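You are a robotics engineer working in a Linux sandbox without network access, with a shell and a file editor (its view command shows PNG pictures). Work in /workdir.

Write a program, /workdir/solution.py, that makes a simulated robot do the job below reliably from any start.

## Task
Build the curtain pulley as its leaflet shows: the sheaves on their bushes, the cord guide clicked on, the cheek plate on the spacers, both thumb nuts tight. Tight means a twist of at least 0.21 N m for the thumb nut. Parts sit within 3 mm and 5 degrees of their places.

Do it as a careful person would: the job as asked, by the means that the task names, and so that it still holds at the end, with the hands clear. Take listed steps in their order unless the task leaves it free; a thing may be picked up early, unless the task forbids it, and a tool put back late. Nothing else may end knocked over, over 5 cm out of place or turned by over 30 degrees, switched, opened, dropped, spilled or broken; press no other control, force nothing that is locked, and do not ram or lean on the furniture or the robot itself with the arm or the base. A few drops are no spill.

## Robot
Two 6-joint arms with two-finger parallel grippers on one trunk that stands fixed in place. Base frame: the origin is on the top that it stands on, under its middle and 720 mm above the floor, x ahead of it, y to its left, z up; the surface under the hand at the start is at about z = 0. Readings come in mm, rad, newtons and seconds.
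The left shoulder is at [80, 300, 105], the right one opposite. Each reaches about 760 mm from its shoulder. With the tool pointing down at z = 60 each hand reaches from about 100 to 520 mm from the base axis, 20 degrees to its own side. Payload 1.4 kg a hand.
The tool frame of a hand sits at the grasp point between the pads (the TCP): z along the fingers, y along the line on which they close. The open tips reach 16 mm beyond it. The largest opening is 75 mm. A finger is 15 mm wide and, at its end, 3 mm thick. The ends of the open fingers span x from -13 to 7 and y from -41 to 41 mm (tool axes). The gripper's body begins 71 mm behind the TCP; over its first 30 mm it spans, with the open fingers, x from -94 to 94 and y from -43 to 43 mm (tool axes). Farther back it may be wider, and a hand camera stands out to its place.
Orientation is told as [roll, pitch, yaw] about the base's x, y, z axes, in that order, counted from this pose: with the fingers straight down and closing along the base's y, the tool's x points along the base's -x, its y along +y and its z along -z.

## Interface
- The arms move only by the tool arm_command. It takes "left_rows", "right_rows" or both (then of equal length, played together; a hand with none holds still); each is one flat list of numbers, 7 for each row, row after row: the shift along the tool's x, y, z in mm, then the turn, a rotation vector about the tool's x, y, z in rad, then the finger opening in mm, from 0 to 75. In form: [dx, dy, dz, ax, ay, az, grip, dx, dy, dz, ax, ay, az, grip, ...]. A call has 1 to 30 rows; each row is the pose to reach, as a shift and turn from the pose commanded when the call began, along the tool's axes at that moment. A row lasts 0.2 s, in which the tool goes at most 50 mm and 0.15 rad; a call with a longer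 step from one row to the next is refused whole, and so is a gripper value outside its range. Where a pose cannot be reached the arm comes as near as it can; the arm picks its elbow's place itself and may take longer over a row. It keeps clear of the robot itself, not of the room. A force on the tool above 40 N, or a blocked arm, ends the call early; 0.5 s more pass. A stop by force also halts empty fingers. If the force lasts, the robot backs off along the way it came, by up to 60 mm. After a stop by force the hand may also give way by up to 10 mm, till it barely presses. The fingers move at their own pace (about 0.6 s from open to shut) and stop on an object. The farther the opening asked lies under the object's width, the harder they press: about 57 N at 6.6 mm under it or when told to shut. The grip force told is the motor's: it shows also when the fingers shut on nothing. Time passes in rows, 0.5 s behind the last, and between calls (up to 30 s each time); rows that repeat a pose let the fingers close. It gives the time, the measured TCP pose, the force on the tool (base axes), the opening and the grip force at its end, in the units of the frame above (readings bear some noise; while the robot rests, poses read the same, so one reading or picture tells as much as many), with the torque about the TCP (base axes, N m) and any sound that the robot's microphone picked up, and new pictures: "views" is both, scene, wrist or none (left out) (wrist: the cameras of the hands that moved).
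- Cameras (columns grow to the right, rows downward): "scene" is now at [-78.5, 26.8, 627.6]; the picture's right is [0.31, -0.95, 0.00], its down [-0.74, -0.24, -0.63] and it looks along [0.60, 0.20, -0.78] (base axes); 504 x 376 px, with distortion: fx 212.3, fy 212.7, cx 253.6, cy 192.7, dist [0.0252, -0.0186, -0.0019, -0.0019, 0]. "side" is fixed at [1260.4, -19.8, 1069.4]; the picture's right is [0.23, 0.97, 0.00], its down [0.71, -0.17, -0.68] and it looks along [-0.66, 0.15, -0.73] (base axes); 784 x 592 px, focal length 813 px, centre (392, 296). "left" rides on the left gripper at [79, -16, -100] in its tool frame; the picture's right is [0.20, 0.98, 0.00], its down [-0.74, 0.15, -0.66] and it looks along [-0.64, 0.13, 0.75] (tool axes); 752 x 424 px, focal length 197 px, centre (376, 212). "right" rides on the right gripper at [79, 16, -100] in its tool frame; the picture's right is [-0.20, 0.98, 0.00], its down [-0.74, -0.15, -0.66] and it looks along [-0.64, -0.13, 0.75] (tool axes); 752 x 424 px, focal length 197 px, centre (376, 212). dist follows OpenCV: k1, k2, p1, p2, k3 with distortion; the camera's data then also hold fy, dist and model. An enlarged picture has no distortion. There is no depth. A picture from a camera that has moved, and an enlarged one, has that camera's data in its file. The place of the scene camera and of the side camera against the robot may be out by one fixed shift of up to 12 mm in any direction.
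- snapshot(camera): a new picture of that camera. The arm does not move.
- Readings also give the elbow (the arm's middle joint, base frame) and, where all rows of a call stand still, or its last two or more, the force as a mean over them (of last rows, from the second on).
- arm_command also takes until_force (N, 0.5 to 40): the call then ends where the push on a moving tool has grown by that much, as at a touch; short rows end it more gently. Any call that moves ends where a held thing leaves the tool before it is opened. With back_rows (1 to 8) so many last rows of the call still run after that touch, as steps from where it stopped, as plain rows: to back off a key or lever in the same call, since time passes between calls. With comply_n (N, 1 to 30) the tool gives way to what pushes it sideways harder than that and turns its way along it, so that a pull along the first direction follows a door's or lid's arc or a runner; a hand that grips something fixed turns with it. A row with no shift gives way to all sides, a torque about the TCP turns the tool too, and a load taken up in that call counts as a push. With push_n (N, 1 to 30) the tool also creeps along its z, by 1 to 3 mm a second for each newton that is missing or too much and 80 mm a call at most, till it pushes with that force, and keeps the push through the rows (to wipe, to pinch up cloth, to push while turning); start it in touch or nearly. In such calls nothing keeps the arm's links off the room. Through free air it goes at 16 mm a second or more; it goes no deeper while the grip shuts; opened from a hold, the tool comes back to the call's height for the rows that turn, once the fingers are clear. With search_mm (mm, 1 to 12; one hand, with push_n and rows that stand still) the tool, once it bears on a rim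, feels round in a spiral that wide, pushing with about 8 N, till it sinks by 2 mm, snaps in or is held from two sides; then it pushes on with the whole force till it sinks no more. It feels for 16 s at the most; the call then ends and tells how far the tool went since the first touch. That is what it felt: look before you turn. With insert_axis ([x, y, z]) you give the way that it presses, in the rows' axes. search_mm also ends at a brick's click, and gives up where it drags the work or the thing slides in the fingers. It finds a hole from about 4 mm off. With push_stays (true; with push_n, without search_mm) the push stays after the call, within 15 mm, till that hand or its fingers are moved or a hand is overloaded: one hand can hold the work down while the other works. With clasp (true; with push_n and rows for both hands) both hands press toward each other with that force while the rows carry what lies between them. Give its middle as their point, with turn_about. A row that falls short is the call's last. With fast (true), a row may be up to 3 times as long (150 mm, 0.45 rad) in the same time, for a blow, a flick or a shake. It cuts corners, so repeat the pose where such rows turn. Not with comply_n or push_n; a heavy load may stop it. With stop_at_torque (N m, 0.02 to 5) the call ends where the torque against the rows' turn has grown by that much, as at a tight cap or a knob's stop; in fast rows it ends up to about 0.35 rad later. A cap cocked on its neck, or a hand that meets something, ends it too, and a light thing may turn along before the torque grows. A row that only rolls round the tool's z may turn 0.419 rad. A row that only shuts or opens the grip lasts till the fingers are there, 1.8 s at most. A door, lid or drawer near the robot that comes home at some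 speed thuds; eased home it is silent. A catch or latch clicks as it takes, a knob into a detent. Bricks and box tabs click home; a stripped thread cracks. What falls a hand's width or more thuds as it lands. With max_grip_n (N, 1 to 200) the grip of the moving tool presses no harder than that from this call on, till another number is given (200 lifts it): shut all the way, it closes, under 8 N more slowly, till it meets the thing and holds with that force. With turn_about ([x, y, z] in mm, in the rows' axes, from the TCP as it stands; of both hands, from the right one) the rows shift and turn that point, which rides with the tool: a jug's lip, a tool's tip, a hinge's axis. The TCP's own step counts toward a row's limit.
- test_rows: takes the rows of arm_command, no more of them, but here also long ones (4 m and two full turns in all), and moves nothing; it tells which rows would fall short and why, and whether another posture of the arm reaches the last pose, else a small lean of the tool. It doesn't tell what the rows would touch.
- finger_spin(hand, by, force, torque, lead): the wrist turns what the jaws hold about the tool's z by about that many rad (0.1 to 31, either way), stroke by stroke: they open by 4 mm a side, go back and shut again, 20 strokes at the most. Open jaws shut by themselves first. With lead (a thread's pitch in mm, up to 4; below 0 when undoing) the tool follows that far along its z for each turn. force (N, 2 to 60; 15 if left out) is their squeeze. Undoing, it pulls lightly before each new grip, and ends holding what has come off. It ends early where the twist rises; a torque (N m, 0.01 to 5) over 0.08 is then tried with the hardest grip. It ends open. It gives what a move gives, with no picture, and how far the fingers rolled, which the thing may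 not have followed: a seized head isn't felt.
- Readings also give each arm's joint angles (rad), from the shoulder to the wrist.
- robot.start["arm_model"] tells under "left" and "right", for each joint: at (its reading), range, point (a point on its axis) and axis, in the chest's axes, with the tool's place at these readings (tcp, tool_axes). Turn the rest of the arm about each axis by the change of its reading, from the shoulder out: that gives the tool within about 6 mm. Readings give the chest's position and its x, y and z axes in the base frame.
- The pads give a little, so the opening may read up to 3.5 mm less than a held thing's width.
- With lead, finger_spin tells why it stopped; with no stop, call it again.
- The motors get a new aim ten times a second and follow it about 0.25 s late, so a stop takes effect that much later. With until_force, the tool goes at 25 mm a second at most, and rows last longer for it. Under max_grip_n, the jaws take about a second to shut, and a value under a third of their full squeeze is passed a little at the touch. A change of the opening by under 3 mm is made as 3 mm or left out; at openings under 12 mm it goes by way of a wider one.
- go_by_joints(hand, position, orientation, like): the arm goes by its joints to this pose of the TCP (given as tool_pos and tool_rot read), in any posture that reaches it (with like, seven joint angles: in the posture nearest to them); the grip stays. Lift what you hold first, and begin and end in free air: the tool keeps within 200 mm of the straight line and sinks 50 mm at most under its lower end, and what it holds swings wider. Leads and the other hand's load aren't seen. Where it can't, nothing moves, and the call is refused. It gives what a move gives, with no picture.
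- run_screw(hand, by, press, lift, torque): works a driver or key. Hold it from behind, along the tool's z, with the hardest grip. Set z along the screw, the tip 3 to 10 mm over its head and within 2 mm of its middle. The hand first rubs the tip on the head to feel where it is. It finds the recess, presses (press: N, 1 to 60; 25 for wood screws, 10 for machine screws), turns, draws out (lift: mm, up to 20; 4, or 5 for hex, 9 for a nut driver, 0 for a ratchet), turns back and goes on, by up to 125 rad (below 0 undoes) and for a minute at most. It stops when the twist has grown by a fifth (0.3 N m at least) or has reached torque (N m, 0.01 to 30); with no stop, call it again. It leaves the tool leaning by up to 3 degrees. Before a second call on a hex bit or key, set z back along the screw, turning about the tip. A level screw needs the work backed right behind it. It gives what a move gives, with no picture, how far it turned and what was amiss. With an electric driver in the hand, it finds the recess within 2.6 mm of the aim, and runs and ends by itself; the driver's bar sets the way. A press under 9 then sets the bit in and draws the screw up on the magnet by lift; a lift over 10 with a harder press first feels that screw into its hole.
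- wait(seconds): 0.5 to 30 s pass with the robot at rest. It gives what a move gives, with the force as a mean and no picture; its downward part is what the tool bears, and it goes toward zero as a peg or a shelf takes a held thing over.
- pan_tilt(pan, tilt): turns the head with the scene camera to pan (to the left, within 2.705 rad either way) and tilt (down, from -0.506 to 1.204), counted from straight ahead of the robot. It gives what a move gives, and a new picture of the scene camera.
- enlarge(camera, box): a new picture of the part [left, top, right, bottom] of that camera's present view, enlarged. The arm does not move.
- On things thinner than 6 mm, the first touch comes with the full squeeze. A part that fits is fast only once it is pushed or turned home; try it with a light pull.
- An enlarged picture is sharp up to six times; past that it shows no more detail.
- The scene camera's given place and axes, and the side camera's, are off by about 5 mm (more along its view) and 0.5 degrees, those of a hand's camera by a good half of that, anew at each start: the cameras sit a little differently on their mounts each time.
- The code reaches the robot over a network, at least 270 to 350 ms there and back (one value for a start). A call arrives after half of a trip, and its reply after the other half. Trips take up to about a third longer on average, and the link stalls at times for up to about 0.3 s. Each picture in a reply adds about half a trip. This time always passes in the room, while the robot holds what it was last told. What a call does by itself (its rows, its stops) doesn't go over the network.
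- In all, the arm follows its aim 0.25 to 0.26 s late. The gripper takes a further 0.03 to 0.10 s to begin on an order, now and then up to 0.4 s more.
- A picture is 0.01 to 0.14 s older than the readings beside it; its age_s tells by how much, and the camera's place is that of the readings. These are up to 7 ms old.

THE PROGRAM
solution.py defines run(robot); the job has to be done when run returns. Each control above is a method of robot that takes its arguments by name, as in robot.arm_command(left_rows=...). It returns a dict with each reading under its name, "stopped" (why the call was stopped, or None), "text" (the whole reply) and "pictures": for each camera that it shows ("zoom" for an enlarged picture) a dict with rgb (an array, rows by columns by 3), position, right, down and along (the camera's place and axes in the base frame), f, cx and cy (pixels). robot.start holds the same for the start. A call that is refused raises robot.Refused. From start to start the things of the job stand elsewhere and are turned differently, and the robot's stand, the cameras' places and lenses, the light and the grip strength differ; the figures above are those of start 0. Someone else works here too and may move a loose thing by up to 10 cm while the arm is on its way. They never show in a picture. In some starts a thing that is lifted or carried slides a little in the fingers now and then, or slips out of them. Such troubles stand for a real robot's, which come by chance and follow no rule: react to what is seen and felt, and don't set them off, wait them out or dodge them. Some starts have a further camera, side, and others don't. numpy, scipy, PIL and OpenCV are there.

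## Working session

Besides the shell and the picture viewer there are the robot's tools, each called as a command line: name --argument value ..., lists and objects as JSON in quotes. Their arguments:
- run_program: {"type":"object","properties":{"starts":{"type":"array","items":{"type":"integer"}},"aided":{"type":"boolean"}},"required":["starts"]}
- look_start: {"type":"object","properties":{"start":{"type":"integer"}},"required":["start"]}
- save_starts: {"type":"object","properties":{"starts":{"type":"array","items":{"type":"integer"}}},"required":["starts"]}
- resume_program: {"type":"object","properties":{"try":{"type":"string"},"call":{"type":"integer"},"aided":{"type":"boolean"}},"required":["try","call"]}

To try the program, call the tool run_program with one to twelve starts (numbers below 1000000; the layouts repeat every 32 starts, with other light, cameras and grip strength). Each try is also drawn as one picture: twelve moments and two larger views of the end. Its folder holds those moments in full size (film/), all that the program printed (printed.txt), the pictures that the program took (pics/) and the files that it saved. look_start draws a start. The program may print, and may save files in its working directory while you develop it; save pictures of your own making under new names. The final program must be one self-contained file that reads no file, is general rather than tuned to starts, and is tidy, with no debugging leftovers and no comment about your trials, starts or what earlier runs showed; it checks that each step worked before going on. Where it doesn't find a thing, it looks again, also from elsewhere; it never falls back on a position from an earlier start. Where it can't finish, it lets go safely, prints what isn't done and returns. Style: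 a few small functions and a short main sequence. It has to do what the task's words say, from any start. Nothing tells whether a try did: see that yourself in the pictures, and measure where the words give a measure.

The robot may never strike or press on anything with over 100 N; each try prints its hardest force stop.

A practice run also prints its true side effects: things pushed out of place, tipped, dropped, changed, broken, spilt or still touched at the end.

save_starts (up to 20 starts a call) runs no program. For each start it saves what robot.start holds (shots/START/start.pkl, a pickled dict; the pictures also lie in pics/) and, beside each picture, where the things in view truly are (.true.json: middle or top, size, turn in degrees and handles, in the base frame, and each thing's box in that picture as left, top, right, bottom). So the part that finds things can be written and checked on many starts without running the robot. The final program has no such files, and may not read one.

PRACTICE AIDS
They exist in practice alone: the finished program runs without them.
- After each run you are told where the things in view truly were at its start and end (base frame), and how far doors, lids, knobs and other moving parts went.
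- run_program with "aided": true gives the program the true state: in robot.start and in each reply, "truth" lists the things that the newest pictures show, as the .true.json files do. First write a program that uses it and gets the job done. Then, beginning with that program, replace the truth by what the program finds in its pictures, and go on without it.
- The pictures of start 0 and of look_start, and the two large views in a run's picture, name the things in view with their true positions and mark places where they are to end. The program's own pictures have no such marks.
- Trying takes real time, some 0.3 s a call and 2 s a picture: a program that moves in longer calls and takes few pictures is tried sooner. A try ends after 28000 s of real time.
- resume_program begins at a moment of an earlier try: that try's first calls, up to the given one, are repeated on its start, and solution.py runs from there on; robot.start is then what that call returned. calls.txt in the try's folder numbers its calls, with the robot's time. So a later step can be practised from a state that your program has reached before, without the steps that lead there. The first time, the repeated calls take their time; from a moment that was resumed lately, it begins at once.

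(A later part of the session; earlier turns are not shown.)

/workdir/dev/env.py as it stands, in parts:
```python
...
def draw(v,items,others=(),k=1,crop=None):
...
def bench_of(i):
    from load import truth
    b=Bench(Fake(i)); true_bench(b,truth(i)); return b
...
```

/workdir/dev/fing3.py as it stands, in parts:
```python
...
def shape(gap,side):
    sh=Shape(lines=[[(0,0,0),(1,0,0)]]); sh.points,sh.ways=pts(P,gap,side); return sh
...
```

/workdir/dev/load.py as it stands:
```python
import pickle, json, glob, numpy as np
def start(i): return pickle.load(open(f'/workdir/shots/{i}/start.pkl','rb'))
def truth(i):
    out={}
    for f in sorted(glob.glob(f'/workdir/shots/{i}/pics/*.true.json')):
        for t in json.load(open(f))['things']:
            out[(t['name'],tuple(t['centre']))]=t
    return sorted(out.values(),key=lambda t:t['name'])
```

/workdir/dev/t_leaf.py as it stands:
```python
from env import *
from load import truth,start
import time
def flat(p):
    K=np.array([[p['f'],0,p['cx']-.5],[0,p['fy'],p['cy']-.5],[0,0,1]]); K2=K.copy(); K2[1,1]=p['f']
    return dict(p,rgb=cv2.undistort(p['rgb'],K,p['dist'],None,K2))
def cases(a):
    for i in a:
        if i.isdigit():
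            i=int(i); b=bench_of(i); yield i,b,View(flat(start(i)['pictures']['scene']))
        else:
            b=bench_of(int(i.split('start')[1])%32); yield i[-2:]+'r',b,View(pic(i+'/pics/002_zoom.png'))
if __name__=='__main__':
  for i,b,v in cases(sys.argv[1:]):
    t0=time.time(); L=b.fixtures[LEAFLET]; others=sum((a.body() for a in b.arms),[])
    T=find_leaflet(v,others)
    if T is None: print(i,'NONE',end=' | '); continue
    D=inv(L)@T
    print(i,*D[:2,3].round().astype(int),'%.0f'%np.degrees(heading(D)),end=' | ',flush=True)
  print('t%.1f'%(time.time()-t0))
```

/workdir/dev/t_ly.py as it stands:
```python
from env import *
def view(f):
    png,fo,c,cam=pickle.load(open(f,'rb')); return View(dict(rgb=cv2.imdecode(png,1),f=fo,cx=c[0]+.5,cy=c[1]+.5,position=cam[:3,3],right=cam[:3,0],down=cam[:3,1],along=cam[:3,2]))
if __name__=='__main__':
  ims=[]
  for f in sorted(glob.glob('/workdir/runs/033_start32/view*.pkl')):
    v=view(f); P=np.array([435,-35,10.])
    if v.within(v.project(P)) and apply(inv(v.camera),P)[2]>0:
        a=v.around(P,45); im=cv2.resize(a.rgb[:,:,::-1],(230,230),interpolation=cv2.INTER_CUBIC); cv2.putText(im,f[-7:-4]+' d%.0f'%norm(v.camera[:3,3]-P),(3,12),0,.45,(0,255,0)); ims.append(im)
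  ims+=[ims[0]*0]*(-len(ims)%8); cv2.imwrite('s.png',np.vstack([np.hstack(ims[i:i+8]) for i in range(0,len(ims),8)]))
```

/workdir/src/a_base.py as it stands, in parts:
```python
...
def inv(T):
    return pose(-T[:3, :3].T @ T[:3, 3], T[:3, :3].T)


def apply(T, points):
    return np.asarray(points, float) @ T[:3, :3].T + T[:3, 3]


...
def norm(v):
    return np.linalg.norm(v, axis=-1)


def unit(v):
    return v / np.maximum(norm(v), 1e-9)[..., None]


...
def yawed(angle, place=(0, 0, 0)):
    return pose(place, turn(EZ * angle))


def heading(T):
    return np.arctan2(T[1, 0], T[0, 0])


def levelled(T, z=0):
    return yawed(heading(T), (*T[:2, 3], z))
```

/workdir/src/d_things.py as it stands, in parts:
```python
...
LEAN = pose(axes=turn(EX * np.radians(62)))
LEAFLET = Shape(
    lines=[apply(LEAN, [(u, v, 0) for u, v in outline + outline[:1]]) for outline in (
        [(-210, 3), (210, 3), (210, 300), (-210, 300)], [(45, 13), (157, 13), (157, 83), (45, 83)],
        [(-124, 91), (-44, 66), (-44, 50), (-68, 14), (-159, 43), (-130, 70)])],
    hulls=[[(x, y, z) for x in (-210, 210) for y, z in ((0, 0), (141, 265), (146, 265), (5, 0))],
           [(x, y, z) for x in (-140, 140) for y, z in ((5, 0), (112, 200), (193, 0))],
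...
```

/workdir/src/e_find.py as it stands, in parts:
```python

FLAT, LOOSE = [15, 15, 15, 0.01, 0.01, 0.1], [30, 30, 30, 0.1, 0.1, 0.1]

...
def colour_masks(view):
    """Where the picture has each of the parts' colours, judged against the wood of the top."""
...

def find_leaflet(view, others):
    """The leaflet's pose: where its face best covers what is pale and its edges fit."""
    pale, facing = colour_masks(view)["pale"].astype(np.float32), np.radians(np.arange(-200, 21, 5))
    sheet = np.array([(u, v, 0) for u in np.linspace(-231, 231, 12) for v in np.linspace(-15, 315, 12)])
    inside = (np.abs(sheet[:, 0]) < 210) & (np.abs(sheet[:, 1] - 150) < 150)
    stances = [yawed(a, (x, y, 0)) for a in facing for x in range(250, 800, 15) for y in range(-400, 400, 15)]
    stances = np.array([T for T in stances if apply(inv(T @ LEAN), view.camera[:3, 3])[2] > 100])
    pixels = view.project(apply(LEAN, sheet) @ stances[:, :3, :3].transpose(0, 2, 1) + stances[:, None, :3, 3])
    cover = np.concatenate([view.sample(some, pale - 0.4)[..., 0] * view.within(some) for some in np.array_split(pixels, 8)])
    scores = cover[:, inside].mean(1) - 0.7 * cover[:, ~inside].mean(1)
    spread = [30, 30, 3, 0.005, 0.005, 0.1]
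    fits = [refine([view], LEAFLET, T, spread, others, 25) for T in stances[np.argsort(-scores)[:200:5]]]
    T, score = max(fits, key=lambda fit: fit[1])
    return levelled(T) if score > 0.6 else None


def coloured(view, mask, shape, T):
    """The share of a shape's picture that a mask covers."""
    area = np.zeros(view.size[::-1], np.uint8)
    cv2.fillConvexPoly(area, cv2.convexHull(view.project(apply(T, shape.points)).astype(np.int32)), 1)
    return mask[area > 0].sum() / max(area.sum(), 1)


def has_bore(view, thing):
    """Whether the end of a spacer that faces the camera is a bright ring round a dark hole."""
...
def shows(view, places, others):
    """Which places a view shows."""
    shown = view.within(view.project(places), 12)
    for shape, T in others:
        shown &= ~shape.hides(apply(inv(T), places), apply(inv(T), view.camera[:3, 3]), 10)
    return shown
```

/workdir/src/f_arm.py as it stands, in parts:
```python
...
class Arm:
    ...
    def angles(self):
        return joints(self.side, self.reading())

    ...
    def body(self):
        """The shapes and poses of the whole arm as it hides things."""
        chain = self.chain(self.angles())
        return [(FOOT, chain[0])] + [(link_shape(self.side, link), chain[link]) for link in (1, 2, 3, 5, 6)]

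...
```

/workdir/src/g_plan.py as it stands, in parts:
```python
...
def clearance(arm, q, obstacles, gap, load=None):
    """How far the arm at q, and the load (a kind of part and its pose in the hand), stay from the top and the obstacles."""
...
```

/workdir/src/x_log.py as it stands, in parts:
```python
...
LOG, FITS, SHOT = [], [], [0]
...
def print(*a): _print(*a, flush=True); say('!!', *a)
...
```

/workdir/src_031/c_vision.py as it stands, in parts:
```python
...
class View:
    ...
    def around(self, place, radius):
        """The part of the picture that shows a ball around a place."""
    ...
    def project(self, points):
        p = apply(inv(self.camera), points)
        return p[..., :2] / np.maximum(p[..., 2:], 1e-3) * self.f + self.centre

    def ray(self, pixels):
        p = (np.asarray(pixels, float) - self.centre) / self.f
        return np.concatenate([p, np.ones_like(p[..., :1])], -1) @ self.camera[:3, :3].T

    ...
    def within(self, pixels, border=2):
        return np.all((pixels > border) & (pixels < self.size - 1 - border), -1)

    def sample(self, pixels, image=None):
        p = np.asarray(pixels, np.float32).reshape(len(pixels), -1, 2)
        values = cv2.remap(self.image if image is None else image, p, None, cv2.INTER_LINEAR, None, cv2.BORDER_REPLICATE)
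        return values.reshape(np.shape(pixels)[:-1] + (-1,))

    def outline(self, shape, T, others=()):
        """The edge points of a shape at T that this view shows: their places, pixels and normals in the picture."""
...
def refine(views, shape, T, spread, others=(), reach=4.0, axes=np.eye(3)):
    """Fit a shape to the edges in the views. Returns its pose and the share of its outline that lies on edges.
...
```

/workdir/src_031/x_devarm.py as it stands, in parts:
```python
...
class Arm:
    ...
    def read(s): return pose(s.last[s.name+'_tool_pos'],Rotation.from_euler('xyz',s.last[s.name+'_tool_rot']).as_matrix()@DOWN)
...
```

```bash
cd /workdir && python3 - <<'EOF'
import re
s=open('src/e_find.py').read()
a=s.index('def find_leaflet'); b=s.index('def coloured')
s=s[:a]+'''def find_leaflet(view, others):
    """The leaflet's pose, or None: where its face best covers what is pale and the most of its edges fit."""
    eye, pale = view.camera[:3, 3], colour_masks(view)["pale"].astype(np.float32) - 0.4
    grid = np.mgrid[0:view.size[1]:4, 0:view.size[0]:4][::-1].transpose(1, 2, 0)
    shown = shows(view, eye + 1500 * unit(view.ray(grid.reshape(-1, 2))), others).reshape(grid.shape[:2])
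    pale *= cv2.resize(shown.astype(np.float32), tuple(view.size))
    sheet = np.array([(u, v, 0) for u in np.linspace(-231, 231, 12) for v in np.linspace(-15, 315, 12)])
    inside = (np.abs(sheet[:, 0]) < 210) & (np.abs(sheet[:, 1] - 150) < 150)
    weights = np.where(inside, 1 / inside.sum(), -0.7 / (~inside).sum())
    places, covers = np.array([(x, y, 0) for x in range(250, 800, 15) for y in range(-400, 400, 15)]), []
    for face in (yawed(a) @ LEAN for a in np.radians(np.arange(-200, 21, 5))):
        facing = places[(eye - places) @ face[:3, 2] > 100]
        scores = view.sample(view.project(apply(face, sheet) + facing[:, None]), pale)[..., 0] @ weights if len(facing) else []
        covers += [(scores[k], yawed(heading(face), facing[k])) for k in np.argsort(scores)[-12:]]
    fits = []
    for cover, T in sorted(covers, key=lambda option: -option[0])[:120:3]:
        T, score = refine([view], LEAFLET, T, UPRIGHT, others, 25)
        fits.append((len(view.outline(LEAFLET, T, others)[0]) * (score - 0.45), T, score, cover))
    global FITS; FITS = fits
    evidence, T = max(fits, key=lambda fit: fit[0])[:2]
    return levelled(T) if evidence > 0 else None


'''+s[b:]
s=s.replace("FLAT, LOOSE = [15, 15, 15, 0.01, 0.01, 0.1], [30, 30, 30, 0.1, 0.1, 0.1]","FLAT, LOOSE, UPRIGHT = [15, 15, 15, 0.01, 0.01, 0.1], [30, 30, 30, 0.1, 0.1, 0.1], [30, 30, 3, 0.005, 0.005, 0.1]")
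open('src/e_find.py','w').write(s)
EOF
cd dev && cat > t_leaf2.py <<'EOF'
from t_leaf import *
import env
for i,b,v in cases(sys.argv[1:]):
    L=b.fixtures[LEAFLET]; others=sum((a.body() for a in b.arms),[]); find_leaflet(v,others)
    def err(T): D=inv(L)@T; return max(norm(apply(D,(x,0,0))-(x,0,0)) for x in (-210,210))
    good=[f for f in env.FITS if err(f[1])<32]; bad=[f for f in env.FITS if err(f[1])>=32]
    d=lambda F:'%3.0f s%.2f c%.2f e%.0f'%(*[max(F,key=lambda f:f[0])[k] for k in (0,2,3)],err(max(F,key=lambda f:f[0])[1])) if F else '-'
    print(i,d(good),'/',d(bad),'|',end=' ',flush=True)
EOF
(python3 t_leaf2.py ../runs/03[23]_start* $(seq 0 9) > /tmp/a.txt &  python3 t_leaf2.py $(seq 10 31) > /tmp/b.txt; wait); cat /tmp/a.txt /tmp/b.txt
```

```text
47r 124 s0.96 c0.39 e17 /  72 s0.72 c0.37 e51 | 32r 186 s0.97 c0.43 e7 /  95 s0.72 c0.47 e48 | 34r 185 s0.97 c0.49 e15 /  78 s0.71 c0.48 e103 | 35r - /  44 s0.57 c0.29 e316 | 37r 189 s0.98 c0.49 e12 / 148 s0.86 c0.46 e36 | 45r 171 s0.93 c0.41 e12 /  97 s0.72 c0.39 e443 | 48r 178 s0.95 c0.58 e9 /  80 s0.67 c0.43 e63 | 54r 173 s0.94 c0.64 e15 /  92 s0.71 c0.43 e58 | 58r 167 s0.92 c0.46 e6 /  77 s0.67 c0.45 e37 | 61r 169 s0.92 c0.56 e11 /  82 s0.70 c0.46 e52 | 63r 168 s0.92 c0.44 e18 /  88 s0.70 c0.41 e57 | 0 154 s0.88 c0.41 e21 /  68 s0.64 c0.50 e51 | 1 179 s0.95 c0.49 e9 /  74 s0.66 c0.49 e54 | 2 168 s0.92 c0.66 e14 /  44 s0.58 c0.44 e105 | 3 172 s0.93 c0.50 e19 /  72 s0.65 c0.43 e56 | 4 146 s0.92 c0.49 e8 /  85 s0.69 c0.46 e45 | 5 189 s0.98 c0.47 e7 /  58 s0.61 c0.47 e36 | 6 164 s0.91 c0.55 e21 /  49 s0.59 c0.43 e69 | 7 184 s0.97 c0.49 e16 /  54 s0.60 c0.45 e65 | 8 162 s0.90 c0.45 e11 /  31 s0.54 c0.41 e73 | 9 176 s0.94 c0.44 e15 /  78 s0.67 c0.47 e48 | 10 186 s0.97 c0.61 e10 /  63 s0.63 c0.45 e34 | 11 173 s0.93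 c0.52 e11 /  53 s0.60 c0.40 e34 | 12 145 s0.86 c0.51 e15 /  68 s0.64 c0.50 e36 | 13 156 s0.89 c0.48 e14 /  80 s0.68 c0.43 e66 | 14 135 s0.97 c0.40 e17 /  85 s0.74 c0.42 e51 | 15 122 s0.97 c0.41 e8 /  69 s0.71 c0.40 e58 | 16 143 s0.85 c0.48 e7 /  16 s0.49 c0.47 e87 | 17 186 s0.97 c0.50 e9 /  68 s0.64 c0.46 e55 | 18 158 s0.89 c0.45 e15 /  52 s0.60 c0.45 e47 | 19 164 s0.91 c0.61 e13 /  49 s0.59 c0.48 e81 | 20 145 s0.89 c0.46 e13 /  57 s0.64 c0.41 e36 | 21 170 s0.93 c0.46 e10 /  76 s0.66 c0.44 e58 | 22 161 s0.90 c0.49 e13 /  61 s0.62 c0.48 e159 | 23 162 s0.97 c0.48 e5 /  84 s0.69 c0.43 e45 | 24 164 s0.91 c0.67 e6 /  80 s0.67 c0.51 e38 | 25 164 s0.95 c0.45 e13 /  66 s0.64 c0.45 e54 | 26 171 s0.93 c0.51 e15 /  86 s0.69 c0.42 e442 | 27 164 s0.91 c0.49 e19 /  54 s0.60 c0.43 e66 | 28 179 s0.95 c0.57 e8 /  86 s0.69 c0.45 e63 | 29 147 s0.93 c0.39 e16 /  54 s0.62 c0.38 e75 | 30 165 s0.91 c0.53 e13 /  45 s0.58 c0.48 e47 | 31 164 s0.91 c0.61 e8 /  88 s0.70 c0.45 e35 | 
```

```bash
cd /workdir/dev && cat > t_leaf3.py <<'EOF'
from t_leaf import *
ims=[]
for i,b,v in cases(sys.argv[1:]):
    L=b.fixtures[LEAFLET]; others=sum((a.body() for a in b.arms),[])
    m=colour_masks(v); T,s=refine([v],LEAFLET,L,UPRIGHT,others,25); print(s,len(v.outline(LEAFLET,T,others)[0]))
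    grid = np.mgrid[0:v.size[1], 0:v.size[0]][::-1].transpose(1, 2, 0)
    sh=shows(v, v.camera[:3,3] + 1500 * unit(v.ray(grid.reshape(-1, 2))), others).reshape(grid.shape[:2])
    im=np.dstack([m['pale']*255,m['grey']*255,~sh*160]).astype(np.uint8)
    ims.append(np.hstack([draw(v,[(LEAFLET,T)],others),im]))
cv2.imwrite('s.png',cv2.resize(np.vstack(ims),None,fx=1.5,fy=1.5))
EOF
python3 t_leaf3.py ../runs/033_start35
```

```text
0.6876259788502962 356
```

View /workdir/dev/s.png

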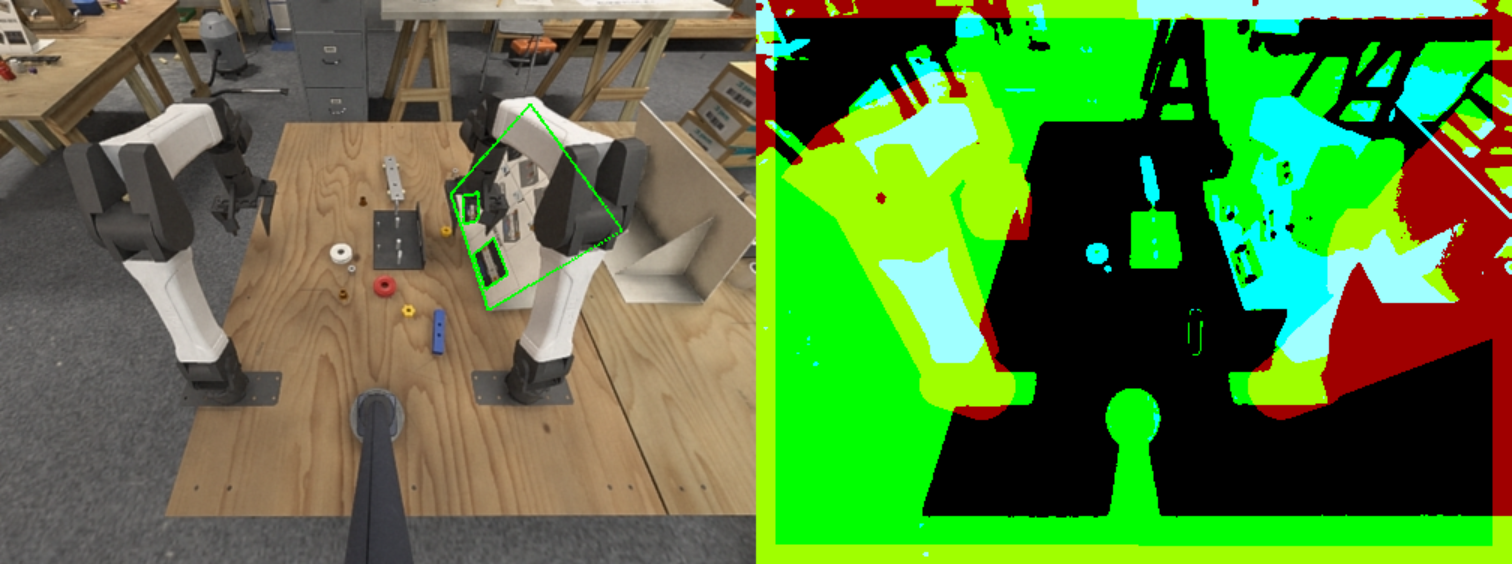

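save_starts --starts '[32,33,34,35,36,37,38,39,40,41,45,46,47,48,54,58,61,63,67,99]'

```text
shots/32: start.pkl, pics/000_scene.true.json, pics/000_right.true.json, pics/000_left.true.json, pics/000_side.true.json
shots/33: start.pkl, pics/000_scene.true.json, pics/000_right.true.json, pics/000_left.true.json, pics/000_side.true.json
shots/34: start.pkl, pics/000_scene.true.json, pics/000_right.true.json, pics/000_left.true.json, pics/000_side.true.json
shots/35: start.pkl, pics/000_scene.true.json, pics/000_right.true.json, pics/000_left.true.json, pics/000_side.true.json
shots/36: start.pkl, pics/000_scene.true.json, pics/000_right.true.json, pics/000_left.true.json, pics/000_side.true.json
shots/37: start.pkl, pics/000_scene.true.json, pics/000_right.true.json, pics/000_left.true.json, pics/000_side.true.json
shots/38: start.pkl, pics/000_scene.true.json, pics/000_right.true.json, pics/000_left.true.json, pics/000_side.true.json
shots/39: start.pkl, pics/000_scene.true.json, pics/000_right.true.json, pics/000_left.true.json, pics/000_side.true.json
shots/40: start.pkl, pics/000_scene.true.json, pics/000_right.true.json, pics/000_left.true.json, pics/000_side.true.json
shots/41: start.pkl, pics/000_scene.true.json, pics/000_right.true.json, pics/000_left.true.json, pics/000_side.true.json
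shots/45: start.pkl, pics/000_scene.true.json, pics/000_right.true.json, pics/000_left.true.json, pics/000_side.true.json
shots/46: start.pkl, pics/000_scene.true.json, pics/000_right.true.json, pics/000_left.true.json, pics/000_side.true.json
shots/47: start.pkl, pics/000_scene.true.json, pics/000_right.true.json, pics/000_left.true.json, pics/000_side.true.json
shots/48: start.pkl, pics/000_scene.true.json, pics/000_right.true.json, pics/000_left.true.json, pics/000_side.true.json
shots/54: start.pkl, pics/000_scene.true.json, pics/000_right.true.json, pics/000_left.true.json, pics/000_side.true.json
shots/58: start.pkl, pics/000_scene.true.json, pics/000_right.true.json, pics/000_left.true.json, pics/000_side.true.json
shots/61: start.pkl, pics/000_scene.true.json, pics/000_right.true.json, pics/000_left.true.json, pics/000_side.true.json
shots/63: start.pkl, pics/000_scene.true.json, pics/000_right.true.json, pics/000_left.true.json, pics/000_side.true.json
shots/67: start.pkl, pics/000_scene.true.json, pics/000_right.true.json, pics/000_left.true.json, pics/000_side.true.json
shots/99: start.pkl, pics/000_scene.true.json, pics/000_right.true.json, pics/000_left.true.json, pics/000_side.true.json
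```

```bash
cd /workdir/dev && python3 - <<'EOF'
from env import *
from load import truth,start
for i in (3,35,67,99,0,32,9,41,14,46,31,63):
    s=start(i); b=bench_of(i); L=b.fixtures.get(LEAFLET)
    a=b.arms[0]; a.doubt=0
    print(i,s['right_tool_pos'],s['left_tool_pos'],L[:2,3].round(),'clear %.0f'%clearance(a,a.angles(),[(LEAFLET,L)],75), [x['centre'] for x in truth(i) if 'spacer' in x['name']],'side' in s['pictures'])
EOF
sed -i "s/b=bench_of(int(i.split('start')\[1\])%32)/b=bench_of(int(i.split('start')[1]))/" t_leaf.py; python3 t_leaf2.py ../runs/033_start35 35 67 99 33 36 38 39 40 41 46;  python3 t_leaf3.py ../runs/033_start35
```

```text
3 [238.2, -461.2, 130.3] [395.6, 297.1, 122.5] [ 448. -253.] clear -4 [[351.0, 62.0, 12.0], [749.0, -262.0, 12.0]] True
35 [388.6, -220.7, 120.8] [394.9, 297.1, 115.5] [ 448. -253.] clear 40 [[351.0, 62.0, 12.0], [749.0, -262.0, 12.0]] True
67 [388.5, -220.3, 120.9] [395.1, 297.0, 115.2] [ 448. -253.] clear 40 [[351.0, 62.0, 12.0], [749.0, -262.0, 12.0]] True
99 [388.6, -220.0, 120.6] [395.0, 296.9, 115.3] [ 448. -253.] clear 40 [[351.0, 62.0, 12.0], [749.0, -262.0, 12.0]] True
0 [397.9, -297.4, 121.3] [397.8, 296.9, 111.7] [587.  82.] clear 40 [[230.0, 284.0, 12.0], [519.0, 101.0, 12.0]] True
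32 [397.7, -297.4, 121.2] [397.7, 296.9, 111.7] [587.  82.] clear 40 [[230.0, 284.0, 12.0], [519.0, 101.0, 12.0]] True
9 [398.2, -297.1, 120.8] [398.9, 296.9, 117.8] [528.  25.] clear 6 [[438.0, 406.0, 12.0], [744.0, 159.0, 12.0]] True
41 [398.2, -297.1, 120.9] [399.3, 296.9, 117.8] [528.  25.] clear 6 [[438.0, 406.0, 12.0], [744.0, 159.0, 12.0]] True
14 [397.5, -296.8, 121.3] [397.2, 297.0, 116.9] [ 531. -178.] clear 40 [[227.0, 177.0, 12.0], [298.0, 161.0, 12.0]] True
46 [397.5, -296.9, 121.1] [397.1, 297.0, 116.8] [ 531. -178.] clear 40 [[227.0, 177.0, 12.0], [298.0, 161.0, 12.0]] True
31 [396.8, -299.2, 124.9] [394.5, 297.9, 118.8] [456.   3.] clear 6 [[446.0, 250.0, 12.0], [305.0, 310.0, 12.0]] True
63 [396.6, -298.9, 124.9] [394.3, 297.9, 118.7] [456.   3.] clear 6 [[446.0, 250.0, 12.0], [305.0, 310.0, 12.0]] True
35r  63 s0.98 c0.18 e7 /  44 s0.61 c0.23 e482 | 35  66 s1.00 c0.15 e5 /  34 s0.58 c0.17 e431 | 67  66 s1.00 c0.16 e9 /  47 s0.77 c0.18 e58 | 99  67 s1.00 c0.18 e12 /  28 s0.65 c0.17 e39 | 33 164 s0.91 c0.53 e16 /  66 s0.64 c0.50 e66 | 36 135 s0.88 c0.38 e18 /  57 s0.61 c0.42 e56 | 38 156 s0.89 c0.44 e5 /  61 s0.62 c0.47 e59 | 39 188 s0.98 c0.49 e7 /  69 s0.64 c0.40 e51 | 40 159 s0.90 c0.54 e22 /  89 s0.70 c0.45 e42 | 41 182 s0.96 c0.47 e11 /  29 s0.53 c0.50 e43 | 46 129 s0.95 c0.37 e11 /  77 s0.71 c0.35 e49 | 0.9831932773109243 119
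```

View /workdir/dev/s.png

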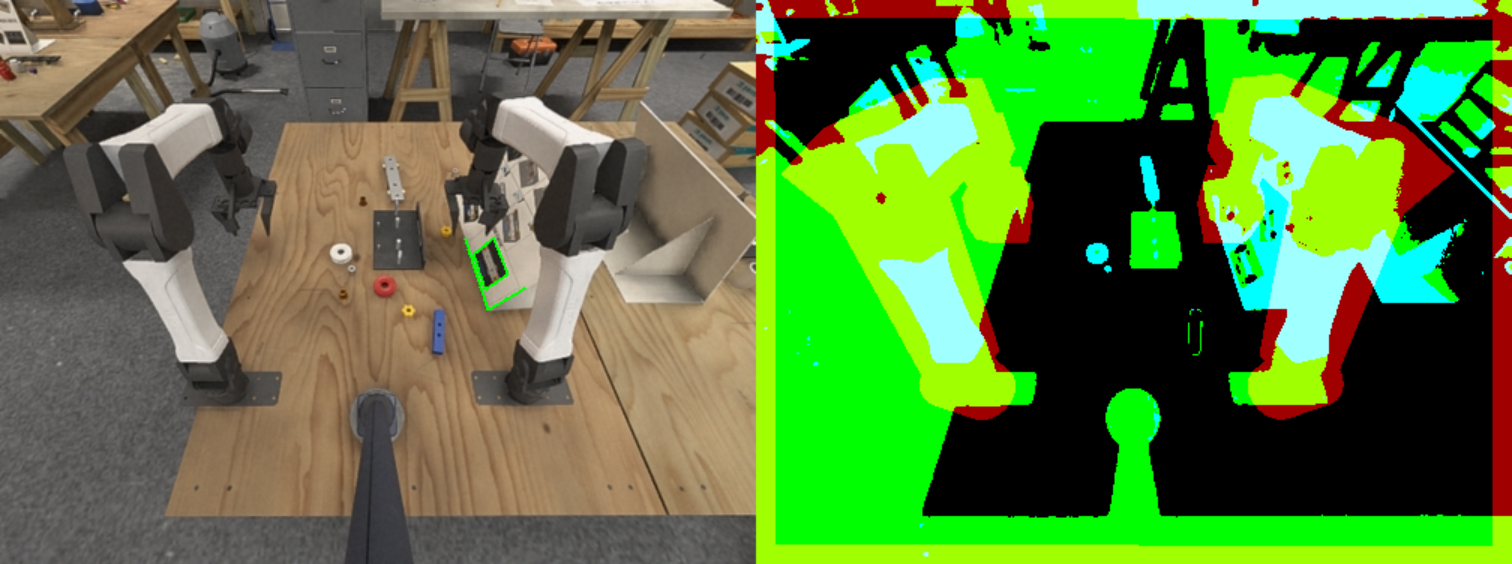

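```bash
cd /workdir/dev && cat > t_ly2.py <<'EOF'
from t_ly import *
ims=[]
for f in sorted(glob.glob('/workdir/runs/033_start35/view*.pkl'))[1:10]:
  for P in (np.array([727,430,9.]),np.array([711,-338,12.])):
    v=view(f)
    if v.within(v.project(P)) and apply(inv(v.camera),P)[2]>0:
        a=v.around(P,45); im=cv2.resize(a.rgb[:,:,::-1],(230,230),interpolation=cv2.INTER_CUBIC); cv2.putText(im,f[-7:-4]+' %d d%.0f px%d'%(P[1],norm(v.camera[:3,3]-P),a.size[0]),(3,12),0,.45,(0,255,0)); ims.append(im)
ims+=[ims[0]*0]*(-len(ims)%7); cv2.imwrite('s.png',np.vstack([np.hstack(ims[i:i+7]) for i in range(0,len(ims),7)]))
EOF
python3 t_ly2.py; cat t_find.py t_plan.py
```

```text
from env import *
from load import truth
import time
for i in map(int,sys.argv[1:]):
    t0=time.time(); v=View(stitch(pickle.load(open(f'/workdir/runs/008_start{i}/log.pkl','rb'))[0][1])); m=colour_masks(v); b=bench_of(i)
    T=find_frame(v,m); F=levelled(T); v.camera=(F@inv(T) if os.environ.get('TILT') else pose(-EZ*T[2,3]))@v.camera
    C=b.frame@inv(F); t1=time.time()
    others=[(FRAME,F)]+[(s,inv(C)@U) for s,U in b.fixtures if s is not REST]
    out='%d z%.0f t%s|'%(i,T[2,3],np.degrees(T[:2,2]).round(1))
    for k in TRUE.values():
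        R=sorted(find_parts(v,m,k,F,others),key=lambda f:-f[1]); tr=[t for t in b.loose if t.kind is k]; out+=' '+k.name.split()[-1][:3]
        for th,s in R[:len(tr)+1]:
            d,t=min(((norm(apply(C,th.middle)-t.middle),t) for t in tr),key=lambda x:x[0]); out+=' %02.0f'%(s*100)+('(%.0f%s)'%(d,'' if th.rest is t.rest else 'R') if d<14 else 'X')
    print(out,'t %.0f %.0f'%(t1-t0,time.time()-t1),flush=True)
from env import *
import time
for i in map(int,sys.argv[1:]):
    b=bench_of(i); t0=time.time(); out=[]
    if b.frame is None: continue
    for a in b.arms: a.doubt=0
    for seat in STEPS:
        for k in range(3):
            things=[t for t in b.loose if t.kind is seat.kind]
            if not things: out.append('none'); break
            direct=cheapest(plan_seating(b,t,seat) for t in things)
            if direct.cost>9:
                st=cheapest(plan_staging(b,t,seat) for t in things)
                if st[0]+2<direct.cost:
                    out.append('<%s%.0f>'%(st[1].arm.name[0],st[1].cost)); b.loose=[Thing(t.kind,st[2],levelled(st[1].end@st[1].hold@inv(st[2].T))) if t is st[1].thing else t for t in b.loose]; continue
            out.append('%s:%s%.0f'%(seat.kind.name.split()[-1][:3],direct.arm.name[0] if direct.arm else 'XXX',direct.cost)); break
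        if things: b.loose.remove(direct.thing or things[0])
        if seat.kind is NUT:
            a,h,an=plan_strokes(b,seat); out.append('[%s%d/%.0f]'%(a.name[0],len(an),np.degrees(np.arccos(-h[2,2]))))
        b.seated.append(seat)
    print(i,' '.join(out),'t%.0f'%(time.time()-t0),flush=True)
```

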